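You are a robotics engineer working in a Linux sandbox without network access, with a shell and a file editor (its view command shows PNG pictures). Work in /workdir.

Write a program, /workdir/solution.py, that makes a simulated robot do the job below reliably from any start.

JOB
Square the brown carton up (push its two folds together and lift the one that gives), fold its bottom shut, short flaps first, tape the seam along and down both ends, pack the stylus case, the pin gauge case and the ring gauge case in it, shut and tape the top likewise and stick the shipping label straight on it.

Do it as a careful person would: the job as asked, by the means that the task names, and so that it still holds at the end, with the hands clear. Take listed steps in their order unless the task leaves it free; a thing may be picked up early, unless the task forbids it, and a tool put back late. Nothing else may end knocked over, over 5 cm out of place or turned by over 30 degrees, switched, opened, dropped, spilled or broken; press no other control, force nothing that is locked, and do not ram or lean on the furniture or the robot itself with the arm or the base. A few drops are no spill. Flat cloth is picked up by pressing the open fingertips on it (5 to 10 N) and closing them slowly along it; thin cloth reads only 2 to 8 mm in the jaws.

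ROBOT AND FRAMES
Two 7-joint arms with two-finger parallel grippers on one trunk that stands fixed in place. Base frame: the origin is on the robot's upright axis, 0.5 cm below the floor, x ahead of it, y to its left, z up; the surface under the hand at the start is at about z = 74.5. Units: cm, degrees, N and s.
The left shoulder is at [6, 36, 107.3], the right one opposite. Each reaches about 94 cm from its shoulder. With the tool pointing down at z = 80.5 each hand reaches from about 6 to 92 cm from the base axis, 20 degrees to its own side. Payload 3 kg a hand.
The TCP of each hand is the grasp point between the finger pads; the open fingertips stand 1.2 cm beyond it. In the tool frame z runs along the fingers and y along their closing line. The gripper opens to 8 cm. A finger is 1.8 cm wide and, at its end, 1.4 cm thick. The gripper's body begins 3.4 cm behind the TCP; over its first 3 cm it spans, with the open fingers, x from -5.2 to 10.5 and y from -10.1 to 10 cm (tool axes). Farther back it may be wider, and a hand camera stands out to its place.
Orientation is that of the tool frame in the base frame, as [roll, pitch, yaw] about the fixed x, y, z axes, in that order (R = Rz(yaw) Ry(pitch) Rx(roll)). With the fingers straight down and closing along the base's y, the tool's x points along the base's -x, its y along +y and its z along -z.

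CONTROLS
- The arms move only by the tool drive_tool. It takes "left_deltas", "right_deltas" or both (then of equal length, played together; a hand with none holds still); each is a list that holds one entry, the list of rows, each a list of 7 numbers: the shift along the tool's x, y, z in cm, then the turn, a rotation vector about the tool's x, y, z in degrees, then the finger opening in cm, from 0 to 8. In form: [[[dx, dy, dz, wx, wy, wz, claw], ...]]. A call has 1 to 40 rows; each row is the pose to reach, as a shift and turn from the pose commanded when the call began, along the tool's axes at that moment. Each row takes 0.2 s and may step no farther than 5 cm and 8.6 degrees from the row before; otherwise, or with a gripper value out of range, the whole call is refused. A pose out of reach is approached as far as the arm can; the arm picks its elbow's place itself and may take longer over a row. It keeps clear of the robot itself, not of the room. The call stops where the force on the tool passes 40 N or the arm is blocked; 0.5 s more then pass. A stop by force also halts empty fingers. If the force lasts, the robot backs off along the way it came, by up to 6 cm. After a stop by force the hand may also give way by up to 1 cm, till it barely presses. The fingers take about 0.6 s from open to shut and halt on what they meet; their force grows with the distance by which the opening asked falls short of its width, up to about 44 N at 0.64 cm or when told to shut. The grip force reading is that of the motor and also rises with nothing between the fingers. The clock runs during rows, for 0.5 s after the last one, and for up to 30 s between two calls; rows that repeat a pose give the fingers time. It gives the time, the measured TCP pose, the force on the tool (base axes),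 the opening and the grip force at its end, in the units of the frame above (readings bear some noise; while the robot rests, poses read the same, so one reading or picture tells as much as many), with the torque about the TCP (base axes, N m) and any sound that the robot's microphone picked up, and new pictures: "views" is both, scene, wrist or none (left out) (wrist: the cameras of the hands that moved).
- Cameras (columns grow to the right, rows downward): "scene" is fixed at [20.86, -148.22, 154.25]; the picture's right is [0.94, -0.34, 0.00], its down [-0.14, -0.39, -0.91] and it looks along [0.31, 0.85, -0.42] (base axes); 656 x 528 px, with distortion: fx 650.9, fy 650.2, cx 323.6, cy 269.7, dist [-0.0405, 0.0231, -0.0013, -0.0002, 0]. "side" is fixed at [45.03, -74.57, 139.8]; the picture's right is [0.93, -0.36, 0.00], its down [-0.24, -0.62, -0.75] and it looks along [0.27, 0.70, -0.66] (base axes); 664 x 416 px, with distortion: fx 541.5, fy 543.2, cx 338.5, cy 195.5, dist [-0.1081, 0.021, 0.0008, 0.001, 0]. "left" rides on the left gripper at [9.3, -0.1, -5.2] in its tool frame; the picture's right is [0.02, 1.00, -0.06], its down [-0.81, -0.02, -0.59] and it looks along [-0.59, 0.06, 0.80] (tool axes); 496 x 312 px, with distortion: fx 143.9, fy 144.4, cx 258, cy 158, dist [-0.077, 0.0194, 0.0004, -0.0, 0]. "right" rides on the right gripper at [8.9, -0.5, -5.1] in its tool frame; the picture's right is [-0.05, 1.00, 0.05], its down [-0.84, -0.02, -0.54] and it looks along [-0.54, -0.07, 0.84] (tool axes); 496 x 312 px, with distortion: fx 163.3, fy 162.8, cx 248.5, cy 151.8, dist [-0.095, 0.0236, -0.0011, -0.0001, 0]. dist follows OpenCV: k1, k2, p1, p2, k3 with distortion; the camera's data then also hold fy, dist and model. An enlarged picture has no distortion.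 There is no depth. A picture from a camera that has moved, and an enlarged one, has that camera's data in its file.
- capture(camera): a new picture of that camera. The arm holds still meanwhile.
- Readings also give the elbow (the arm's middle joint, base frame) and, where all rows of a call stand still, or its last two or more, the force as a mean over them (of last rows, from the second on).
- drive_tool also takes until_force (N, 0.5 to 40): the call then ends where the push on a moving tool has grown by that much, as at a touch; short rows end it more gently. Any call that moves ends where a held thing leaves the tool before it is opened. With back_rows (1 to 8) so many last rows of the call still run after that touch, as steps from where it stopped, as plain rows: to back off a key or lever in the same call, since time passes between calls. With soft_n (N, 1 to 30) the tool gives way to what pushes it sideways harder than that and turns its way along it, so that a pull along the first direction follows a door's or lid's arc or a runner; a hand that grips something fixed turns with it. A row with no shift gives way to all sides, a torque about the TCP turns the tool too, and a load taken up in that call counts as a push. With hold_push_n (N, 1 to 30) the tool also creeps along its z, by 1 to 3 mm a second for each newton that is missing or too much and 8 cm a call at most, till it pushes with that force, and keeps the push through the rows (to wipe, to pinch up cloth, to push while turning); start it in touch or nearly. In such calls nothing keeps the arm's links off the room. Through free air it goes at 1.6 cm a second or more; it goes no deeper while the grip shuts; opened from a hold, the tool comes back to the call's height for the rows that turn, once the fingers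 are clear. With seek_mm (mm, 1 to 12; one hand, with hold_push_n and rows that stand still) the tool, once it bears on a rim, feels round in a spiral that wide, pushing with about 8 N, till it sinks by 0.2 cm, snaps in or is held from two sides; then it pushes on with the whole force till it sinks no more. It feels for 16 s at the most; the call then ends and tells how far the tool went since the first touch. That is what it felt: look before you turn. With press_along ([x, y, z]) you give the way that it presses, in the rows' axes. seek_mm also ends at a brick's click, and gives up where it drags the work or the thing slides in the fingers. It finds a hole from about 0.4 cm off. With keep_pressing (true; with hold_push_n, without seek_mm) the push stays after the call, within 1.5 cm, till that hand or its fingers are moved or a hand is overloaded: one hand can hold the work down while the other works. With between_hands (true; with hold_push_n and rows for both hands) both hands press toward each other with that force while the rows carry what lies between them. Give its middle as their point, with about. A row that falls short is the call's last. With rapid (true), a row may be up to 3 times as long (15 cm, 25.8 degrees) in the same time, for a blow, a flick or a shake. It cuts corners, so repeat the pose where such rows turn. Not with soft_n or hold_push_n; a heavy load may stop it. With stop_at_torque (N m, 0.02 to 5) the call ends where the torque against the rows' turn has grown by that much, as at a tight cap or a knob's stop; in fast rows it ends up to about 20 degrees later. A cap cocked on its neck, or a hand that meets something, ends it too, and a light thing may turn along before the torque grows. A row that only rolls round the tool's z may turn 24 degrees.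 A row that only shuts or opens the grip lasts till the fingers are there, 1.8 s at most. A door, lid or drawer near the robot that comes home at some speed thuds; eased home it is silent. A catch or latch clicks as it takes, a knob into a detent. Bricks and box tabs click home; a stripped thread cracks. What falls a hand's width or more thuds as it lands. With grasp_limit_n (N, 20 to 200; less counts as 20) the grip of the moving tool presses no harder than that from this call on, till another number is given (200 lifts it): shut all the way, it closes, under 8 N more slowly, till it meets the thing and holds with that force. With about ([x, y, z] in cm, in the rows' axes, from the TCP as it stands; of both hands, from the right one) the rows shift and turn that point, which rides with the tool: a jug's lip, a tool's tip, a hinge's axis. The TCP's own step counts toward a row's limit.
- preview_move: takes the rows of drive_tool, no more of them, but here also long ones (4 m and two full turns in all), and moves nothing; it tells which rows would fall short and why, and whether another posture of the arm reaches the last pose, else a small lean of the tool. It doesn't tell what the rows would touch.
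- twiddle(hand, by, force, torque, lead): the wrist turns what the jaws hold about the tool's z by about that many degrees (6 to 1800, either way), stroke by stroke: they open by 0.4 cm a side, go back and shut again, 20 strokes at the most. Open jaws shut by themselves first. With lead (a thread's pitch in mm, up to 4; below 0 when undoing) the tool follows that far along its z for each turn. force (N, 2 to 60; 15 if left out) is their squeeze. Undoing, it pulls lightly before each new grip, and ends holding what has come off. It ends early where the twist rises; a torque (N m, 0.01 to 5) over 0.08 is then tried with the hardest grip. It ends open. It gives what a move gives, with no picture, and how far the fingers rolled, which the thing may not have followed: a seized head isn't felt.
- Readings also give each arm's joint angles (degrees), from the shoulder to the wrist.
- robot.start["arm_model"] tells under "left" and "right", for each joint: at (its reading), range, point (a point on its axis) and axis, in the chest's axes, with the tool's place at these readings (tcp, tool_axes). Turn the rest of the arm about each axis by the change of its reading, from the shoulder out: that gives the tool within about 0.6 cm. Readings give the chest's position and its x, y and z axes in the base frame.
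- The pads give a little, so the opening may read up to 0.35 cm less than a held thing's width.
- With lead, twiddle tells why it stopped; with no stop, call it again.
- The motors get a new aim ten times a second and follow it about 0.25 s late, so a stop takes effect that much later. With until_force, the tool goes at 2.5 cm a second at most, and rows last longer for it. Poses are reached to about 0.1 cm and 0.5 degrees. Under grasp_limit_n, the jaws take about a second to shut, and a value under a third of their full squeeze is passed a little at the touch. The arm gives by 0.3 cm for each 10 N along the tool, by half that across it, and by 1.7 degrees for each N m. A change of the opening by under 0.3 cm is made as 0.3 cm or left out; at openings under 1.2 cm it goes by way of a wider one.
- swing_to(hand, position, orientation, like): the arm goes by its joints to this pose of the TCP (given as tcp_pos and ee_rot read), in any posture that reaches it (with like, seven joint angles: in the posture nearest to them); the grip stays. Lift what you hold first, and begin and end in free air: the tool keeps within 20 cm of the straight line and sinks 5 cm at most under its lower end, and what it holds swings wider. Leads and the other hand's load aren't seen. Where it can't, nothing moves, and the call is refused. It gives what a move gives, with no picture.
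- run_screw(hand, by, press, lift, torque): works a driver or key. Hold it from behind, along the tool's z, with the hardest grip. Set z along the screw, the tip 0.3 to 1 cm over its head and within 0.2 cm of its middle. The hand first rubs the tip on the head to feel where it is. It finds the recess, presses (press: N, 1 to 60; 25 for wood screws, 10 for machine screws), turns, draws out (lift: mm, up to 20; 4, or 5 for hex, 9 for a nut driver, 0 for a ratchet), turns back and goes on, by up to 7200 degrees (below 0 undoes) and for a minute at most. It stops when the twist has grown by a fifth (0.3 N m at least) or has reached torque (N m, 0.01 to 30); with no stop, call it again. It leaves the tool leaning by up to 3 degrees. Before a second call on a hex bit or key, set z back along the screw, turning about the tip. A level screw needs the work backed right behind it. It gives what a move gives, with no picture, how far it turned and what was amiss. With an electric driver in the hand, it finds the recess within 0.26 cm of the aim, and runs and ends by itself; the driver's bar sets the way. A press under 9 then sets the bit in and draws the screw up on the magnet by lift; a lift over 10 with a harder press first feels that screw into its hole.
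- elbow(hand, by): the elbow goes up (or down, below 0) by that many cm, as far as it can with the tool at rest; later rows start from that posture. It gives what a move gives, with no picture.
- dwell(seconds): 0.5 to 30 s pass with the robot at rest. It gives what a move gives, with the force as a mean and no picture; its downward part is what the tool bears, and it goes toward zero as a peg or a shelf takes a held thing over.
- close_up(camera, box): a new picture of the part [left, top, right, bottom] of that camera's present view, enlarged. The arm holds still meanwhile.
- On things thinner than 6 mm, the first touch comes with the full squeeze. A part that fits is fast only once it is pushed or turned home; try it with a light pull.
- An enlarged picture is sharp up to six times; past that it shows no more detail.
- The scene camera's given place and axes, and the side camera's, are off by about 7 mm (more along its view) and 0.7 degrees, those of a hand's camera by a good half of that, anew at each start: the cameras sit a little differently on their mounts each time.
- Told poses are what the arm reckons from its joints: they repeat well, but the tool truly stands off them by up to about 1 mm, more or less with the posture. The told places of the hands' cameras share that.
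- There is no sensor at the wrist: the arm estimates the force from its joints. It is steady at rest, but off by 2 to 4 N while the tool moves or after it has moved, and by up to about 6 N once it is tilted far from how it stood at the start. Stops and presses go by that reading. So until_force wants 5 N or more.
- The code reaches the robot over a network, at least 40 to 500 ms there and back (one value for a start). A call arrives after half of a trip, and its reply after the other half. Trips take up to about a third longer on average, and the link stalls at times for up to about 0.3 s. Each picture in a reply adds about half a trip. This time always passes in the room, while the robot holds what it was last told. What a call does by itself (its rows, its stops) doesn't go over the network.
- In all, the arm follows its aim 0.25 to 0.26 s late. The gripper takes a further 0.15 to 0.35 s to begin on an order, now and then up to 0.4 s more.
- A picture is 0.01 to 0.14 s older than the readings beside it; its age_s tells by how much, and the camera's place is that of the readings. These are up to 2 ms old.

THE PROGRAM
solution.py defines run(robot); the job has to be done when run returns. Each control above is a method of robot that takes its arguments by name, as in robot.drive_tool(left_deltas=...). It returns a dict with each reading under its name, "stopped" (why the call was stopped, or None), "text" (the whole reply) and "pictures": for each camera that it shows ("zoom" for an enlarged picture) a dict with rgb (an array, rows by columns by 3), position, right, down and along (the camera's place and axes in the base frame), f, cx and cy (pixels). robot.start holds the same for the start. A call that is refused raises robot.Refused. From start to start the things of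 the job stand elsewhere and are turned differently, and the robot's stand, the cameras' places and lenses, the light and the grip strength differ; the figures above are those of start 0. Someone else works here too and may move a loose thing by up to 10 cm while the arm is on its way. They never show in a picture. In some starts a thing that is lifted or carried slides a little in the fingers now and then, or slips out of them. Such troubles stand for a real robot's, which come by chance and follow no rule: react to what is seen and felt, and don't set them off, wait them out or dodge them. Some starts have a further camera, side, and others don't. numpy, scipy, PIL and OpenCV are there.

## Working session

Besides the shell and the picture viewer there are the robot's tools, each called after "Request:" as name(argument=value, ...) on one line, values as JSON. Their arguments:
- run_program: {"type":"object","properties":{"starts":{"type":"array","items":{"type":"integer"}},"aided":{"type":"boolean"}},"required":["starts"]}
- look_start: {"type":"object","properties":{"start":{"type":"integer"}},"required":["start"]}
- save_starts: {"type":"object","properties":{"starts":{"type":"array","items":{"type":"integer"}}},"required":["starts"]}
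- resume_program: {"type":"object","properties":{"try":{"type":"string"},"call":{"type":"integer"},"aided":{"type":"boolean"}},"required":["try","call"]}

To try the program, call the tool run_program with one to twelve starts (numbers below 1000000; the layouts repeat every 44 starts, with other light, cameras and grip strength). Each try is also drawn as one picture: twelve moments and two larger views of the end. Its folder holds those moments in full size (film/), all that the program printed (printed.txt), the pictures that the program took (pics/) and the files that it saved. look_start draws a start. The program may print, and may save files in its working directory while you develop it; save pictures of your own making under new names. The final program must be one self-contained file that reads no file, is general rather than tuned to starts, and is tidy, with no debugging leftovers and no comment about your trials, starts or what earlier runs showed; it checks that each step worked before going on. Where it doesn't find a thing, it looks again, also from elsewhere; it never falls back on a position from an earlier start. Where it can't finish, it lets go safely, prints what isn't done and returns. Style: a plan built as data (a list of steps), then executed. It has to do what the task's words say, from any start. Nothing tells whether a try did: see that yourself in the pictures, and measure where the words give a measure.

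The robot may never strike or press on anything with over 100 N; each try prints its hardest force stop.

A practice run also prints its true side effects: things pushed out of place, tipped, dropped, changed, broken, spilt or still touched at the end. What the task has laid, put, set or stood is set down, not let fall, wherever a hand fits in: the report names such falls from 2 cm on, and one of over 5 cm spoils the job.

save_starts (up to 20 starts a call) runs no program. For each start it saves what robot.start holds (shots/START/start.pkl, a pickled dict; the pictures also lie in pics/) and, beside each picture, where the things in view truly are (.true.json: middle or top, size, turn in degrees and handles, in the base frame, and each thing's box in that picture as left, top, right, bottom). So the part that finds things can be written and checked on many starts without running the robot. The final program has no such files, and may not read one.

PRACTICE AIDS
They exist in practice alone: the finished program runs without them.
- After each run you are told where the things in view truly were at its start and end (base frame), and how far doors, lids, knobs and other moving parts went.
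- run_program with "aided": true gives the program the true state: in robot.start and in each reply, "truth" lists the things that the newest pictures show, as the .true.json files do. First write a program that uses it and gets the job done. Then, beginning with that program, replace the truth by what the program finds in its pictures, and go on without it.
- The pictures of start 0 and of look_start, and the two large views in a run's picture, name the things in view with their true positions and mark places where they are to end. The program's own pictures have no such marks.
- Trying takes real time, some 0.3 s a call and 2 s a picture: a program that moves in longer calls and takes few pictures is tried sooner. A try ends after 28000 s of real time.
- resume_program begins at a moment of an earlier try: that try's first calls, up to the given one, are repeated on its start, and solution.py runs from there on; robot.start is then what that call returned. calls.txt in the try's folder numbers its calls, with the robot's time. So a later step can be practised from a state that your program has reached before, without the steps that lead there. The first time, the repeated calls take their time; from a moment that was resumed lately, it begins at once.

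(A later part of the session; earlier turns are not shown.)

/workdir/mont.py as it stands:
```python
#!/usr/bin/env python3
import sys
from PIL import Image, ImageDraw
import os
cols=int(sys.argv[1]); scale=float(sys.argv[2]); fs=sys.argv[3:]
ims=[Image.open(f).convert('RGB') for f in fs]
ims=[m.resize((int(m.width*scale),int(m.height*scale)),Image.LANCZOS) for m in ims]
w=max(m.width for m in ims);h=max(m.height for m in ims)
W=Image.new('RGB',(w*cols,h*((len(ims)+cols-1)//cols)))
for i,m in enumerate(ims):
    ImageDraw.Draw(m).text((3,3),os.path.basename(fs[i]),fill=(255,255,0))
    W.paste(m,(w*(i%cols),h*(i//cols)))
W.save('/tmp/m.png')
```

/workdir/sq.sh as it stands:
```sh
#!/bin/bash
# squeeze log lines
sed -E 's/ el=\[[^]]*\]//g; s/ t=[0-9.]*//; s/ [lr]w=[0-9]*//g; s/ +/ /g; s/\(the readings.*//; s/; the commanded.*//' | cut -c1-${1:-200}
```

```bash
cd /workdir; sed -n '/^#373/,$p' runs/117_start9/log.txt | ./sq.sh 130 | grep -v ' l:' | head -26; ls runs/117_start9/pics | grep -E 'zoom.png|scene.png' | tail -12 | tr '\n' ' '; ls runs/117_start3/pics | grep -A2 scene.png | grep zoom.png
```

```text
#373 r:[ 54.2 -45 91.6] e=16.10 F=[-0 -2 4] g=4.8 stopped in row 26 (right hand): the force on the tool passed its limit at 56 N 
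!! Jolt('stopped in row 26 (right hand): the force on the tool passed its limit at 56 N 
#379 r:[ 64.4 -47.2 103.4] e=24.07 F=[-2 1 -3] g=2.2 q=[ 79 -59 -91 139 -164 44 -66] right hand out of reach, approached as far as
== 17 tape the top (call 380)
#381 r:[ 56.4 -47.3 111.3] e=0.15 F=[-1 1 -5] g=2.2 
#382 r:[ 60.4 -32.8 116.4] e=4.21 F=[-2 -0 1] g=0.0 heard: thud | stopped in row 25 (right hand): the held thing left the tool
!! Failed('stopped in row 25 (right hand): the held thing left the tool
 carton 0.85 59.77 -9.15 12.24 73.55 90.15 85.00 29.34 
== 17 tape the top (call 388)
#389 r:[ 63.6 -31.6 95.5] e=0.02 F=[-0 -1 -1] g=8.0 
 tape gun 0.84 75.17 -49.39 105.92 73.55 1.00 0.00 
 tape gun 0.92 75.31 -49.38 106.22 73.55 1.01 0.00 
#392 r:[ 74 -45.2 91.1] e=0.08 F=[ 0 -2 0] g=8.0 
 tape gun 0.81 75.13 -49.36 -254.48 73.55 1.00 0.00 
 tape gun 0.87 75.14 -49.33 -254.41 73.55 1.01 0.00 
#395 r:[ 73.9 -45.1 80.1] e=0.06 F=[-1 -2 -0] g=6.0 
#396 r:[ 73.8 -44.6 76.2] e=0.06 F=[ 1 -2 -0] g=6.0 
#397 r:[ 73.8 -44.6 76.2] e=0.07 F=[ 0 -2 -0] g=2.2 
#398 r:[ 73.8 -44.6 76.2] e=0.07 F=[ 0 -2 0] g=2.2 
#399 r:[ 73.9 -44.9 82.2] e=0.09 F=[-1 -1 -4] g=2.2 
#400 r:[ 65.8 -44.9 90.1] e=0.09 F=[-1 -2 -6] g=2.2 
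#401 r:[ 63.4 -30.6 110.6] e=10.50 F=[-0 -5 1] g=0.0 heard: thud | stopped in row 22 (right hand): the held thing left the tool
!! Failed('stopped in row 22 (right hand): the held thing left the tool
 carton 0.80 59.12 -7.12 9.33 73.55 90.11 85.00 29.16 
 tape gun moved 0.49 62.88 -41.23 63.01 73.55 1.02 0.00 
== end (call 407)
296_zoom.png 313_zoom.png 392_zoom.png 400_scene.png 401_zoom.png 413_zoom.png 416_zoom.png 426_zoom.png 435_zoom.png 443_zoom.png 447_zoom.png 455_zoom.png 247_zoom.png
```

```bash
cd /workdir && grep -B2 '== 9 turn' runs/117_start3/log.txt | head -2 | ./sq.sh; for s in 1 4 5 6 8 9 10 11 12; do sed -n '/== 9 turn/,/== 10/p' runs/117_start$s/log.txt | grep '^#' | head -7 | tail -5 | grep -oE 'F=\[[^]]*\] g=[0-9.]+' | tr -d '\n' | sed -E 's/F=//g; s/ +/ /g; s/g=//g'; echo; done; ./mont.py 2 .9 runs/117_start3/pics/247_zoom.png runs/117_start9/pics/$(ls runs/117_start9/pics | grep zoom.png | sed -n '/416/{n;p}')
```

```text
#196 r:[ 43.2 -35.8 114.5] e=0.69 F=[ 0 -1 -1] g=0.0 
 carton 0.77 60.87 -8.41 11.28 74.25 90.00 90.00 88.42 
[9 5 1] 3.1[-8 -8 3] 3.1[-1 8 -1] 3.1[-2 -4 2] 3.1[-1 9 -0] 3.1[-1 -6 3] 3.1[-2 7 -0] 3.1[-1 -5 0] 3.1[-2 8 2] 3.1[ 0 -6 2] 3.1
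[ 4 4 -3] 3.0[-5 -6 0] 3.0[ 2 8 -5] 3.0[ 0 -9 -2] 3.1[ 0 8 -4] 3.0[ 2 -9 -0] 3.0[-1 7 -3] 3.0[ 2 -9 -1] 3.0[ 0 6 -3] 3.0[ 2 -7 -0] 3.0
[ 3 7 -2] 3.1[-6 -7 3] 3.1[-1 9 -2] 3.1[ 1 -8 4] 3.1[-5 9 -1] 3.1[ 2 -8 3] 3.1[-5 11 -1] 3.1[ 0 -10 3] 3.1[-4 9 0] 3.1[ 1 -9 4] 3.1
[6 7 0] 3.0[-4 -6 1] 3.0[ 1 8 -0] 3.0[-2 -8 2] 3.0[1 8 0] 3.0[ -0 -10 -1] 3.0[1 8 1] 3.1[-0 -9 -1] 3.0[ 1 1 -0] 6.0[-2 -3 -1] 6.0
[ 5 2 -2] 3.0[-1 -6 -2] 3.0[ 4 2 -0] 3.0[ 1 -6 2] 3.0[4 2 3] 3.0[ 1 -5 3] 3.0[ 5 -2 2] 6.0[-1 1 -3] 5.9[ 3 -1 1] 0.0[-1 -2 0] 0.0
[ 3 6 -2] 3.0[-3 -8 0] 3.0[ 5 7 -2] 3.1[ -6 -11 1] 3.1[ 1 10 -3] 3.1[ -0 -17 3] 3.1[-2 9 -2] 3.1[ 2 -14 0] 3.1[-2 9 -1] 3.1[ 2 -13 0] 3.1
[-1 6 3] 3.1[-2 -9 3] 3.0[0 4 4] 3.0[-2 -8 2] 3.1[-1 5 4] 3.0[-1 -6 1] 3.1[0 6 4] 3.0[-2 -9 2] 3.1[1 0 3] 6.0[-2 -2 2] 6.0
[-2 5 2] 3.0[-1 -7 0] 3.0[-1 5 2] 3.1[ 0 -5 0] 3.1[-2 6 3] 3.1[ 0 -6 5] 3.1[-1 -0 1] 6.0[-0 0 1] 6.0[-3 -0 0] 0.0[ 2 0 -0] 0.0
[-0 4 -1] 3.0[-1 -8 2] 3.0[-0 3 1] 3.1[ 0 -4 3] 3.0[-1 3 -2] 3.1[-1 -4 1] 3.0[-1 3 -0] 3.1[ 0 -4 2] 3.1[-0 -1 -1] 6.0[-1 -0 2] 6.0
```

View /tmp/m.png

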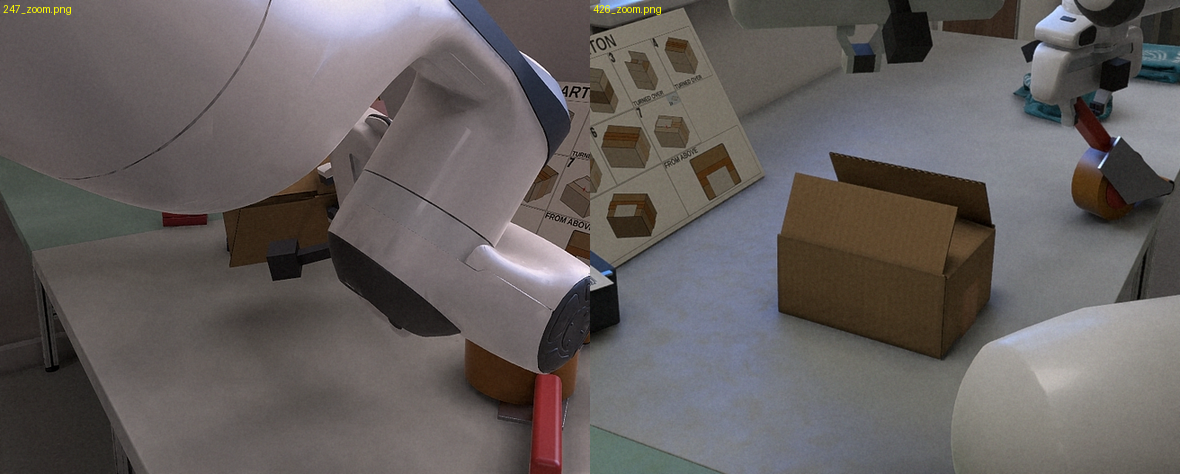

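```bash
cd /workdir && wc -l src/*.py && cat src/10_geom.py src/20_rig.py
```

```text
   127 src/10_geom.py
   162 src/20_rig.py
   140 src/25_shapes.py
   217 src/30_vision.py
   144 src/40_find.py
   277 src/45_ways.py
   108 src/50_bench.py
   392 src/60_job.py
   382 src/70_steps.py
    55 src/90_plan.py
  2004 total
"""Square up a carton, shut and tape its bottom, pack three cases, shut and tape its top and label it.

The job is the list PLAN at the end of this file. Units are cm, degrees, N and s; poses are 4 x 4 matrices
in the base frame.
"""
from collections import namedtuple
from copy import copy
from itertools import product

import cv2
import numpy as np
from scipy import ndimage
from scipy.spatial.transform import Rotation

X, Y, Z = np.eye(3)
LEFT, RIGHT = HANDS = ('left', 'right')
SIDE = {LEFT: 1, RIGHT: -1}
OTHER = {LEFT: RIGHT, RIGHT: LEFT}


class Failed(Exception):
    """A step did not do what it should."""


class Jolt(Failed):
    """The force on a hand has stopped a move."""


class OutOfReach(Failed):
    """An arm could not follow its way."""


# ---------------------------------------------------------------- geometry

def sin(degrees):
    return np.sin(np.radians(degrees))


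def cos(degrees):
    return np.cos(np.radians(degrees))


def wrap(degrees, period=360):
    return (degrees + period / 2) % period - period / 2


def ramp(value, zero, one):
    return np.clip((value - zero) / (one - zero), 0, 1)


def unit(v):
    return np.asarray(v, float) / np.linalg.norm(v)


def heading(yaw):
    return np.array([cos(yaw), sin(yaw), 0.])


def bearing(v):
    return np.degrees(np.arctan2(v[1], v[0]))


def rot(axis, degrees):
    return cv2.Rodrigues(unit(axis) * np.radians(degrees))[0]


def pose(place, turn=np.eye(3)):
    T = np.eye(4)
    T[:3, :3], T[:3, 3] = turn, place
    return T


def level(x, y, z, yaw):
    return pose([x, y, z], rot(Z, yaw))


def inverse(T):
    return pose(-T[:3, :3].T @ T[:3, 3], T[:3, :3].T)


def apply(T, points):
    return np.asarray(points, float) @ T[:3, :3].T + T[:3, 3]


def spread(frames, points):
    """The points in each of many frames."""
    return points @ np.swapaxes(frames[..., :3, :3], -1, -2) + frames[..., None, :3, 3]


def axes(z, x):
    """The tool's turn with its fingers along z and its camera toward x."""
    z = unit(z)
    x = unit(x - z * (x @ z))
    return np.column_stack([x, np.cross(z, x), z])


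def down(yaw):
    """Fingers straight down, the camera looking along the yaw."""
    return axes(-Z, -heading(yaw))


def leaning(toward, lean):
    """Fingers tipped out of the vertical toward a level direction, the camera on the upper side."""
    return axes(toward * sin(lean) - Z * cos(lean), toward * cos(lean) + Z * sin(lean))


def shifted(T, by):
    return pose(T[:3, 3] + by, T[:3, :3])


def apart(A, B):
    """The distance and the angle between two poses."""
    turn = np.clip((np.trace(A[:3, :3].T @ B[:3, :3]) - 1) / 2, -1, 1)
    return np.linalg.norm(A[:3, 3] - B[:3, 3]), np.degrees(np.arccos(turn))


def blend(A, B, share):
    turn = cv2.Rodrigues(A[:3, :3].T @ B[:3, :3])[0]
    return pose(A[:3, 3] + share * (B[:3, 3] - A[:3, 3]), A[:3, :3] @ cv2.Rodrigues(share * turn)[0])


def block(xs, ys, zs):
    return np.array(list(product(xs, ys, zs)), float)


def drum(x, y, radius, zs):
    return np.array([[x + radius * cos(a), y + radius * sin(a), z] for a in range(0, 360, 18) for z in zs])


# ---------------------------------------------------------------- the robot

FINGERTIP = 1.2
SHOULDER = {hand: np.array([6, 36 * SIDE[hand], 107.3]) for hand in HANDS}
POSTURE = [0., 0., 0., 120., 0., 60., 0.]


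def stretch(hand, tools):
    """How far the wrist is from the shoulder, for one tool pose or many."""
    along = tools[..., :3, 2]
    arm = tools[..., :3, 3] - 20.7 * along - SHOULDER[hand]
    return np.hypot((arm * along).sum(-1), np.linalg.norm(np.cross(arm, along), axis=-1) - 8.8)


def within(hand, T, longest):
    """A pose, drawn toward the shoulder until the arm is stretched no farther than that."""
    options = np.array([shifted(T, -by * heading(bearing(T[:3, 3] - SHOULDER[hand]))) for by in range(30)])
    return options[np.maximum(stretch(hand, options), longest).argmin()]


def rows(start, way):
    """A list of (pose, opening) as the rows that the robot takes."""
    steps = [(inverse(start) @ T, opening) for T, opening in way]
    return [[[float(v) for v in (*D[:3, 3], *Rotation.from_matrix(D[:3, :3]).as_rotvec(degrees=True), opening)]
             for D, opening in steps]]


class Rig:
    """The two hands and their cameras, driven by poses."""

    def __init__(self, robot):
        self.robot, self.reading, self.heard = robot, robot.start, ''
        self.aim = {hand: self.tool(hand) for hand in HANDS}
        self.claw = {hand: 8. for hand in HANDS}
        self.eyes = {hand: {'mount': np.zeros(6)} for hand in HANDS}

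    def tool(self, hand):
        turn = Rotation.from_euler('xyz', self.reading[hand + '_ee_rot'], degrees=True)
        return pose(self.reading[hand + '_tcp_pos'], turn.as_matrix())

    def force(self, hand):
        return np.array(self.reading[hand + '_contact_force'])

    def squeeze(self):
        """How hard the hands press toward each other."""
        return (self.force(LEFT) - self.force(RIGHT)) @ unit((self.tool(LEFT) - self.tool(RIGHT))[:3, 3]) / 2

    def opening(self, hand):
        return self.reading[hand + '_finger_gap']

    def sounds(self):
        """What has been heard since this was last asked."""
        heard, self.heard = self.heard, ''
        return heard

    def call(self, control, **arguments):
        try:
            reply = getattr(self.robot, control)(**arguments)
        except self.robot.Refused as refusal:
            raise Failed(f'{control} was refused: {refusal}') from None
        if 'left_tcp_pos' in reply:
            self.reading = reply
            self.heard += ' '.join(line for line in reply['text'].splitlines() if line.startswith('heard'))
        return reply

    def move(self, ways, speed=20, spin=42, **options):
        """Lead the hands in step through their stations, each a pose or (pose, opening).

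        Speed is in cm/s and spin in degrees/s. Tells whether a touch that was asked for ended the move."""
        ways = {hand: way if isinstance(way, list) else [way] for hand, way in ways.items()}
        paths = {hand: [(self.aim[hand], self.claw[hand])] for hand in ways}
        for k in range(max(map(len, ways.values()))):
            legs = {}
            for hand, way in ways.items():
                start, opening = paths[hand][-1]
                goal = way[min(k, len(way) - 1)]
                legs[hand] = (start, *goal) if isinstance(goal, tuple) else (start, goal, opening)
            seconds = max(np.divide(apart(start, goal), (speed, spin)).max() for start, goal, _ in legs.values())
            count = max(int(np.ceil(seconds / .2)), 1)
            for hand, (start, goal, opening) in legs.items():
                paths[hand] += [(blend(start, goal, (n + 1) / count), opening) for n in range(count)]
        return self.follow({hand: path[1:] for hand, path in paths.items()}, options, jolts=int(speed < 8))

    def follow(self, paths, options, jolts):
        """Play rows call by call, going on after so many jolts: card that snaps into place can stop a slow move."""
        while all(paths.values()):
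            count = min([40] + [k for hand, path in paths.items() for k, (T, _) in enumerate(path[:40])
                                if apart(self.aim[hand], T)[1] > 165])
            try:
                if self.drive({hand: path[:count] for hand, path in paths.items()}, options):
                    return True
            except Jolt:
                misses = np.max([[sum(apart(self.aim[hand], T)) for T, _ in path[:count]] for hand, path in paths.items()], 0)
                if not jolts or misses.min() > 3:
                    raise
                return self.follow({hand: path[misses.argmin():] for hand, path in paths.items()}, options, jolts - 1)
            paths = {hand: path[count - 1:] if path[count:] else [] for hand, path in paths.items()}
        return False

    def drive(self, paths, options):
        deltas = {hand + '_deltas': rows(self.aim[hand], path) for hand, path in paths.items()}
        reply = self.call('drive_tool', **deltas, **options)
        stopped, short = reply['stopped'], False
        for hand, path in paths.items():
            self.aim[hand], self.claw[hand] = path[-1]
            distance, angle = apart(self.aim[hand], self.tool(hand))
            beyond = f'{hand} hand out of reach' in reply['text']
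            short |= beyond and (distance > 1.2 or angle > 6)
            if stopped or (distance > .35 or angle > 1.5) and (beyond or np.linalg.norm(self.force(hand)) < 4):
                self.aim[hand] = self.tool(hand)
        if stopped and 'as was asked' not in stopped:
            raise (Jolt if 'passed its limit' in stopped and 'other arm' not in stopped else Failed)(stopped)
        if short and not stopped:
            raise OutOfReach('a pose is out of reach')
        return bool(stopped)

    def shift(self, hand, by, speed=20, **options):
        return self.move({hand: shifted(self.aim[hand], by)}, speed, **options)

    def press(self, hand, way, force, step=.2, sound=None):
        """Creep along a direction until the push has grown by a force or a sound is heard. Gives the shift."""
        idle, known = self.force(hand), len(self.heard)
        for count in range(1, 11):
            self.shift(hand, step * way)
            if (idle - self.force(hand)) @ way > force or sound and sound in self.heard[known:]:
                return count * step * way
        raise Failed(f'the {hand} hand feels nothing where it should')

    def wait(self, seconds):
        self.call('dwell', seconds=seconds)

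    def grip(self, hand, opening, **options):
        self.move({hand: [(self.aim[hand], opening)] * 3}, 1, **options)
        return self.opening(hand)

    def clasp(self, hand, width, **options):
        """Shut the fingers on a hard thing, meeting it in small steps so that they don't strike it."""
        self.move({hand: [(self.aim[hand], width + gap) for gap in np.arange(1.2, -.5, -.32)]}, 1, **options)
        return self.grip(hand, 0)

    def swing(self, hand, T):
        """Go to a pose by the joints, into the arm's easiest posture."""
        self.call('swing_to', hand=hand, position=T[:3, 3].tolist(), like=POSTURE,
                  orientation=Rotation.from_matrix(T[:3, :3]).as_euler('xyz', degrees=True).tolist())
        self.aim[hand] = self.tool(hand)

    def look(self, hand, at=None):
        """A picture of a hand's camera, enlarged round some points if they are given."""
        eye, tool = self.eyes[hand], self.tool(hand)
        if at is None:
            picture = self.call('capture', camera=hand)['pictures'][hand]
            eye['last'] = View(picture, self.tool(hand), self.opening(hand), eye)
            return eye['last']
        last = eye['last']
        pixels = last.pixels(last.flat(apply(last.tool @ inverse(tool), at)))
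        size = np.array(last.clear.shape[::-1])
        half = size * np.clip((np.ptp(pixels, axis=0) / size).max() * .75, 1 / 12, 1 / 2)
        middle = np.clip((pixels.min(0) + pixels.max(0)) / 2, half, size - half)
        box = np.r_[middle - half, middle + half].round().astype(int).tolist()
        return View(self.call('close_up', camera=hand, box=box)['pictures']['zoom'], tool, self.opening(hand), eye)
```

```bash
cd /workdir && cat src/60_job.py
```

```text
# ---------------------------------------------------------------- looking, travelling and carrying

def twist(hand, T):
    """By how many degrees a pose turns the wrist farther than is easy."""
    arm = bearing(T[:3, 3] - SHOULDER[hand])
    return max(abs(wrap(SIDE[hand] * (bearing(np.cross(T[:3, 1], Z)) - arm) + 30)) - 110, 0)


def underway(A, B, share):
    """A pose between two others that never turns the hand through facing backward."""
    a, b = (cv2.Rodrigues(T[:3, :3] @ down(0).T)[0] for T in (A, B))
    return pose(A[:3, 3] + share * (B[:3, 3] - A[:3, 3]), cv2.Rodrigues(a + share * (b - a))[0] @ down(0))


class Load(namedtuple('Load', 'name grasp values')):
    """A thing in a hand, with the hand's pose in the thing's frame and the values with which it lay."""

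    def bodies(self):
        return [apply(inverse(self.grasp), body) for body in KINDS[self.name].bulk(np.r_[0, 0, 0, 0, self.values[4:]])]


class Worker:
    """Knows the bench and the carton, and moves the hands and the things about between them."""

    def __init__(self, robot):
        self.rig = Rig(robot)
        self.bench = self.size = self.carton = None
        self.state, self.rim = 'flat', 0
        self.held, self.gun_home = {}, None

    def shape(self, state):
        return flat_carton if state == 'flat' else open_carton(self.size, self.rim, state == 'lying')

    def bodies(self):
        return self.shape(self.state)(self.carton)

    def frame(self, yaw=None):
        """The carton's frame; of its two likes the one that points nearest to a yaw."""
        if yaw is not None:
            self.carton[2] = yaw + wrap(self.carton[2] - yaw, 180)
        return frame_of(self.carton)

    def way_to(self, hand, station):
        """A way for a hand and its load over the top of everything on the bench."""
        ceiling = max(np.concatenate(self.bodies())[:, 2].max(), self.carton[3] + 8) + 3
        start, (goal, opening) = self.rig.aim[hand], station
        points = np.concatenate([hand_points(8)] + (self.held[hand].bodies() if hand in self.held else []))

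        def raised(T, longest):
            return within(hand, shifted(T, max(ceiling - apply(T, points)[:, 2].min(), 0) * Z), longest)
        A, B = raised(start, 69), raised(goal, 69)
        return [A] + [(raised(underway(A, B, k / 4), 66), opening) for k in (1, 2, 3)] + [B, goal]

    def travel(self, goals):
        """Take hands to their stations; an arm that can't follow in a line goes by its joints."""
        hands = [hand for hand in goals if max(apart(self.rig.aim[hand], goals[hand][0])) > .5]
        pace = (14, 30) if self.held else (20, 42)
        try:
            if hands:
                self.rig.move({hand: self.way_to(hand, goals[hand]) for hand in hands}, *pace)
        except OutOfReach:
            for hand in sorted(hands, key=lambda hand: -goals[hand][0][2, 3]):
                way = self.way_to(hand, goals[hand])
                if len(hands) > 1:
                    self.travel({hand: goals[hand]})
                else:
                    self.rig.swing(hand, within(hand, shifted(way[-2], 4 * Z), 66))
                    self.rig.move({hand: [(way[-2], goals[hand][1]), way[-1]]}, *pace)

    def lookout(self, hand, aside=0):
        """Where a hand waits and watches the carton."""
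        x, y, _, z = self.carton[:4]
        place = [max(x - 18, 38), y + SIDE[hand] * (28 + aside), z + 40]
        return pose(place, rot(Z, -35 * SIDE[hand]) @ rot(Y, -16) @ down(0)), 0

    def reach(self, hand, goal, opening, route=()):
        """Take one hand to a pose, while the other keeps out of its way and clear of a route of the carton."""
        other = OTHER[hand]
        across = [goal[1, 3]] + [frame[1, 3] + 6 * SIDE[other] for frame in route]
        aside = max(0, *(SIDE[other] * (y - self.carton[1]) + 4 for y in across))
        self.travel({hand: (goal, opening), other: self.lookout(other, aside)})

    def rest(self):
        self.travel({hand: self.lookout(hand) for hand in HANDS})
        for hand in HANDS:
            if np.abs(self.rig.reading[hand + '_joint angles'])[[0, 2, 4]].max() > 75:
                self.rig.swing(hand, self.rig.aim[hand])

    def watch(self, slack=(0, 0, 0), states=()):
        """Step back and see how the carton and the things stand now.

        Slack is for the carton's corners and flaps, and states are others that it may have got into."""
        def match(state):
            _, start = search(self.shape(state), self.carton, 'card', views, 12 + 8 * attempt, range(-36, 37, 6), cell=1)
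            return *fit(self.shape(state), start, (3, 3, 15, 0, *slack), 'card', views, (3, 2, 1.4, 1, .6, .4)), state
        for attempt in range(2):
            self.rest()
            if attempt:
                self.rig.move({hand: shifted(self.rig.aim[hand], [-3, 4 * SIDE[hand], 7]) for hand in HANDS})
            views = [self.rig.look(hand) for hand in HANDS]
            support, values, state = strongest(map(match, (self.state, *states)))
            self.report('carton', support, values, self.shape(state), views)
            if support > .5:
                self.carton, self.state = values, state
                return self.review(views)
        raise Failed('the carton does not stand as it should')

    def report(self, *_):
        pass

    def without(self, views, name):
        """The views with the carton and all things but one left out."""
        others = self.bodies() + self.bench.bulk(set(self.bench.things) - {name, FEEDER})
        return [view.without(others) for view in views]

    def review(self, views):
        """Follow the loose things that are no longer where they were."""
        for name in set(self.bench.things) - {FEEDER}:
            kind, values = KINDS[name], self.bench.things[name]
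            clear = [view for view in self.without(views, name) if view.read(view.clear, skin(kind.shape(values))).mean() > .9]
            if clear:
                here, there = (find_near(kind, values, clear, radius) for radius in (1, 13))
                if there[0] > max(here[0] + .15, .45):
                    self.bench.things[name] = there[1]
                    self.report(name + ' moved', *there, kind.shape, clear)

    def sight(self, hand, name):
        """Look at a thing from a hand near it, and tell how far it is from lying as it did."""
        kind, known = KINDS[name], self.bench.things[name]
        views = self.without([self.rig.look(hand)], name)
        score, values = max((find_near(kind, known, views, radius, radius > 2) for radius in (2, 16)),
                            key=lambda match: match[0] - np.linalg.norm((match[1] - known) * [.01, .01, 0, 0, 0, .04]))
        self.report(name, score, values, kind.shape, views)
        views = [self.rig.look(hand, np.concatenate(kind.shape(values)))]
        support, values = fit(kind.shape, values, [1, 1, 10, 0, .05], kind.colour, views, (.8, .5, .3))
        self.report(name, support, values, kind.shape, views)
        if score + support < 1.1:
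            self.seek(name)
            return np.inf
        values[2] = known[2] + wrap(values[2] - known[2], symmetry_of(kind, values))
        self.bench.things[name] = values
        return np.linalg.norm((values - known) * [1, 1, 1 / 6, 0, 0, 9])

    def seek(self, name):
        """Search the whole bench for a thing."""
        views = self.without(self.overview(), name)
        matches = find_anywhere(KINDS[name], views, self.bench.z, True)
        matches.append(find_near(KINDS[name], self.bench.things[name], views, 22, True))
        self.bench.things[name] = self.identify(name, matches)

    def overview(self):
        """Pictures of the whole bench from both hands, the near part first."""
        views = []
        for pitch in (-8, 18):
            stations = {hand: (pose([38, 24 * SIDE[hand] - 4, 119], rot(Z, yaw) @ rot(Y, -pitch) @ down(0)), 0)
                        for hand, yaw in ((LEFT, -20), (RIGHT, 0))}
            self.rig.move(stations) if views or self.carton is None else self.travel(stations)
            views += [self.rig.look(hand) for hand in HANDS]
        return views

    def identify(self, name, matches):
        """Pick a thing out of its matches in an overview; enlarged pictures decide between close ones."""
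        kind, matches = KINDS[name], sorted(matches, key=lambda match: -match[0])
        rivals = [m for k, m in enumerate(matches) if m[0] > matches[0][0] - .15
                  and all(np.linalg.norm((m[1] - better[1])[:2]) > 4 for better in matches[:k])]
        for k, (score, values) in enumerate(rivals if len(rivals) > 1 else []):
            close = [self.rig.look(hand, np.concatenate(kind.shape(values))) for hand in HANDS]
            support, values = fit(kind.shape, values, [1, 1, 10, 0, .05], kind.colour, close, (1, .6, .4))
            self.report(name + ' rival', support, values, kind.shape, close)
            rivals[k] = score + support, values
        score, values = strongest(rivals)
        self.report(name, score, values, kind.shape, [])
        if score < .3:
            raise Failed(f'the {name} is not to be seen')
        return values

    # ------------------------------------------------------------ loose things

    def hindrance(self, hand, tools, opening, name):
        """What speaks against each of some poses of a hand at a thing."""
        tools = np.array(tools)
        bodies = self.bench.leaflet + self.bodies() + self.bench.bulk(set(self.bench.things) - {name})
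        wrists = tools[:, None, :3, 3] - 20.7 * tools[:, None, :3, 2]
        forearms = wrists + np.linspace(.1, .4, 8)[:, None] * (SHOULDER[hand] + 11 * Z - wrists) - 9 * Z
        points = np.concatenate([spread(tools, hand_points(opening)), forearms], 1)
        return (30 * self.bench.crowding(bodies, points, (0, 1, 2)) ** 3 + 30 * (points[..., 2].min(1) < self.bench.z + .2)
                + strain(hand, tools[:, None], 27, 67) ** 3 / 2 + np.array([twist(hand, T) for T in tools]) / 4)

    def grasps(self, name, by=(0, 0)):
        """Ways to take a thing, shifted or not, as (cost, hand, grasp in its frame, opening), the best first."""
        values = self.bench.things[name] + [*by, 0, 0, 0, 0]
        if name == GUN:
            tool = frame_of(values)[None] @ gun_grasp()
            cost = self.hindrance(RIGHT, tool, 6, name)[0] + 6 * strain(RIGHT, tool, 0, 66) + 99 * values[5]
            return [(cost, RIGHT, gun_grasp(), 6)]
        length, width, height = measures(name, values)
        forms = list(product(range(0, 360, symmetry_of(KINDS[name], values)), range(-45, 21, 5), (0, -12, 12), (-.22, 0, .22)))
        grasps = [level(0, 0, height - .45 + abs(roll) / 30, yaw) @ pose(share * length * X, rot(X, roll) @ rot(Y, -pitch) @ down(0))
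                  for yaw, pitch, roll, share in forms]
        awkward = np.array([abs(pitch) / 20 + abs(roll) / 4 + 3 * (share + .22) for _, pitch, roll, share in forms])
        found = []
        for hand, opening in product(HANDS, (min(width + 3, 8), width + 1.4)):
            costs = self.hindrance(hand, frame_of(values) @ grasps, opening, name) + awkward + (opening < width + 2)
            found += [(cost + (hand == RIGHT), hand, grasp, opening) for cost, grasp in zip(costs, grasps)]
        return sorted(found, key=lambda way: way[0])

    def take(self, name):
        """Pick a thing up. Gives the hand."""
        rig = self.rig
        for hand, load in self.held.items():
            if load.name == name:
                return hand
        for _ in range(8):
            cost, hand, grasp, opening = self.grasps(name)[0]
            if cost > 11:
                self.free_up(name)
                continue
            goal = frame_of(self.bench.things[name]) @ grasp
            self.reach(hand, within(hand, shifted(goal @ pose(-4 * Z), (11 if name == GUN else 5) * Z), 69), 8)
            if self.sight(hand, name) > 1.5:
                continue
            values = self.bench.things[name]
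            goal = frame_of(values) @ grasp
            rig.move({hand: [(goal @ pose(-4 * Z), opening)] * 3})
            if not rig.move({hand: goal}, 6, until_force=12):
                widths = np.array([measures(name, np.r_[values[:5], over])[1] for over in (0, 1)])
                if abs(rig.clasp(hand, measures(name, values)[1]) / widths - 1).min() < .22:
                    self.held[hand] = Load(name, grasp, self.bench.things.pop(name))
                    if name == GUN and self.gun_home is None:
                        self.gun_home = values
                    rig.move({hand: shifted(goal @ pose(-2 * Z), 4 * Z)}, 8)
                    return hand
                rig.grip(hand, opening)
            rig.move({hand: goal @ pose(-5 * Z)})
        raise Failed(f'the {name} could not be picked up')

    def set_down(self, hand, values):
        """Put what a hand holds on the bench."""
        rig, (name, grasp, _) = self.rig, self.held[hand]
        goal = frame_of(values) @ grasp
        self.reach(hand, shifted(goal, 3 * Z), 0)
        rig.move({hand: shifted(goal, -.15 * Z)}, 2.5, until_force=8)
        rig.grip(hand, min(rig.opening(hand) + 3, 8))
        del self.held[hand]
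        self.bench.things[name] = values.copy()
        rig.move({hand: rig.aim[hand] @ pose(-6 * Z)})

    def far_holds(self, name):
        """Ways to drag a thing as (cost, hand, pose in the thing's frame): the gun by its handle's end, a case by its lid."""
        values = self.bench.things[name]
        frame = frame_of(values)
        if name == GUN:
            forms = np.array(list(product((0, 180), range(-35, 36, 5), range(-24, 25, 6) if self.gun_home is None else [0])))
            holds = [pose(BUTT + abs(roll) / 30 * Z, rot(X, roll) @ rot(Y, -pitch) @ down(back + 180 * values[5]))
                     for back, pitch, roll in forms]
            costs = self.hindrance(RIGHT, frame @ holds, 6, name) + abs(forms) @ [.05, .03, .15]
            yield costs.min(), RIGHT, holds[costs.argmin()]
            return
        length, width, height = measures(name, values)
        for hand, share in product(HANDS, (0, -.4, .4)):
            point = apply(frame, [share * (length - width), 0, height])
            yaw = bearing(point - SHOULDER[hand])
            forms = list(product((0, -30, 30), range(0, 41, 5)))
            tools = [touching(rot(Z, yaw + turn) @ rot(Y, -pitch) @ down(0), point, -Z) for turn, pitch in forms]
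            costs = self.hindrance(hand, tools, 0, name) + np.abs(forms).sum(1) / 30 + 3 * abs(share)
            yield costs.min(), hand, inverse(frame) @ tools[costs.argmin()]

    def free_up(self, name):
        """Bring a thing that no hand can pick up to where one can."""
        _, hand, hold = min(self.far_holds(name), key=lambda way: way[0])
        above = shifted(frame_of(self.bench.things[name]) @ hold @ pose(-5 * Z), (14 if name == GUN else 6) * Z)
        self.reach(hand, within(hand, above, 69), 8)
        if self.sight(hand, name) < 1.5:
            (self.right_gun if name == GUN and self.gun_home is not None else self.draw_near)(name, hand, hold)

    def right_gun(self, name, hand, hold):
        """Lift the fallen gun by its handle's end, so that it swings down in a light grip, and lay it back right side up."""
        rig, values = self.rig, self.bench.things[name]
        goal, yaw = frame_of(values) @ hold, bearing(np.cross(hold[:3, 1], Z))
        rig.move({hand: [(goal @ pose(-4 * Z), 6), goal]}, 6)
        rig.clasp(hand, measures(name, values)[1], grasp_limit_n=20)
        self.held[hand] = Load(name, pose(BUTT, axes(X, Z)), self.bench.things.pop(name))
        rig.move({hand: within(hand, pose(goal[:3, 3] + 31 * Z, down(values[2] + yaw)), 64)}, 8)
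        head, turn = frame_of(self.gun_home) @ pose(24.5 * X), down(yaw + 180 * values[5])
        self.reach(hand, within(hand, head @ pose(32 * Z, turn), 68), 0)
        head[:2, 3] = rig.aim[hand][:2, 3]
        rig.shift(hand, -5 * Z, 1, until_force=5)
        length = rig.tool(hand)[2, 3] - self.bench.z
        rig.move({hand: [head @ pose(rot(Y, slope) @ [-length, 0, BUTT[2]], turn) for slope in range(85, -1, -5)]}, 7)
        rig.grip(hand, 6, grasp_limit_n=200)
        del self.held[hand]
        self.bench.things[name] = np.r_[apply(head, -24.5 * X)[:2], self.gun_home[2:]]
        rig.shift(hand, 6 * Z)

    def draw_near(self, name, hand, hold):
        """Drag a thing toward the robot."""
        rig, values = self.rig, self.bench.things[name]
        goal = frame_of(values) @ hold
        pulls = [-(14 if name == GUN else 9) * heading(bearing(goal[:3, 3] - SHOULDER[hand]) + turn)
                 for turn in (0, -20, 20, -40, 40, -60, 60, -80, 80)]
        points = np.r_[lowest(skin(KINDS[name].bulk(values))), sweep([(goal, 0)])]
        others = self.bench.leaflet + self.bodies() + self.bench.bulk(set(self.bench.things) - {name})
        pull = min(pulls, key=lambda by: min(self.grasps(name, by[:2])[0][0], 15) / 10
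                   + self.bench.crowding(others, np.linspace(points, points + by, 6)[1:], (0, 0, 1, 3)).sum())
        if name == GUN:
            rig.move({hand: [(goal @ pose(-4 * Z), 6), goal]}, 6)
            rig.clasp(hand, measures(name, values)[1])
        else:
            rig.move({hand: [(shifted(goal, 2 * Z), 0)] * 3})
            rig.shift(hand, -3 * Z, .7, until_force=6)
            rig.shift(hand, -.2 * Z)
        rig.shift(hand, pull, 5)
        rig.grip(hand, 6 * (name == GUN))
        rig.shift(hand, 4 * Z)
        values[:2] += pull[:2]

    def set_aside(self, name, swept):
        """Put a case down where the work doesn't sweep."""
        hand = self.take(name)
        start = self.held[hand].values
        places, room = self.bench.free_places(swept, self.bodies() + self.bench.bulk(self.bench.cases()))
        costs = np.linalg.norm(places - [52, 26 * SIDE[hand], self.bench.z], axis=1) / 8 - room
        options = [(costs[k], np.r_[places[k, :2], start[2] + turn, start[3:]])
                   for k in np.argsort(costs)[:60] for turn in range(-90, 91, 30)] + [(20, start)]
        tools = [frame_of(values) @ self.held[hand].grasp for _, values in options]
        costs = (self.hindrance(hand, tools, 8, name) + [cost for cost, _ in options]
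                 + [abs(bearing(np.cross(T[:3, 1], Z))) / 60 for T in tools])
        self.set_down(hand, options[costs.argmin()][1])

    # ------------------------------------------------------------ the carton's place

    def settle(self, needs, slack=(0, 0, 0)):
        """Bring the carton to a spot with room for the next stage, setting aside cases that are in the way."""
        flat = self.state == 'flat'
        for _ in range(8):
            start = self.carton[:3].copy()
            goal, swept = self.bench.spot(needs, start, 360 if flat else 180)
            there = np.allclose(goal, start)
            self.report('spot', self.bench.cost, goal, None, [])
            if not there:
                footing = lowest(apply(inverse(self.frame()), skin(self.bodies()))) * [1, 1, 0]
                route, crossed = self.bench.route(start, goal, footing)
                swept = np.r_[swept, crossed]
            cases = self.bench.in_the_way(swept)
            if cases:
                self.set_aside(min(cases, key=lambda name: self.grasps(name)[0][0]), swept)
            elif there:
                return
            else:
                (self.drag if flat or self.carton[6] > 75 else self.lead)(route)
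                self.carton[:3] = goal
            self.watch(slack)
        raise Failed('no room could be made for the carton')

    def best_hold(self, holds, route):
        """The hand and the hold on the carton that follow a route most easily."""
        def cost(choice):
            hand, hold = choice
            tools = np.array([self.frame()] + route) @ hold
            return (self.hindrance(hand, tools, 8, None).max() + strain(hand, tools, 27, 55) / 10
                    + max(abs(bearing(np.cross(T[:3, 1], Z))) for T in tools) / 90)
        return min(product(HANDS, holds), key=cost)

    def drag(self, route):
        """Slide the flat or the shut carton along, with the open fingertips pressed on its middle.

        It only follows a turn while it slides, so it is turned in small circles."""
        rig, top = self.rig, (self.rim or .8 + .035 * self.size.width) + FINGERTIP
        hand, hold = self.best_hold([pose(top * Z, down(yaw)) for yaw in range(0, 360, 20)], route)
        self.reach(hand, shifted(self.frame() @ hold, 1.5 * Z), 8, route)
        rig.move({hand: shifted(self.frame() @ hold, -.45 * Z)}, 2)
        frames = [blend(A, B, share) for A, B in zip([self.frame()] + route, route)
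                  for share in np.linspace(0, 1, int(apart(A, B)[1] / 2.5) + 2)[1:]]
        frames = [shifted(frame, heading(22 * apart(self.frame(), frame)[1]) - X) for frame in frames] + route[-1:]
        rig.move({hand: [shifted(frame @ hold, -.45 * Z) for frame in frames]}, 7, 25)
        rig.shift(hand, 4 * Z)

    def lead(self, route):
        """Slide the standing carton along by one of its long flaps."""
        rig, size = self.rig, self.size
        aside = (size.width / 2 + .2) * sin(self.carton[4]) - (size.flap - 1.2) * sin(self.carton[6])
        holds = [pose([0, side * aside, self.rim + size.flap - 1.2], down(yaw)) for side in (1, -1) for yaw in (0, 180)]
        hand, hold = self.best_hold(holds, route)
        self.reach(hand, shifted(self.frame() @ hold, 4 * Z), 4, route)
        rig.move({hand: self.frame() @ hold}, 6)
        if not .15 < rig.grip(hand, 0) < .9:
            raise Failed('the flap is not between the fingers')
        rig.move({hand: [shifted(frame @ hold, .5 * Z) for frame in [self.frame()] + route] + [route[-1] @ hold]}, 7, 25)
        rig.grip(hand, 4)
        rig.shift(hand, 5 * Z)
```

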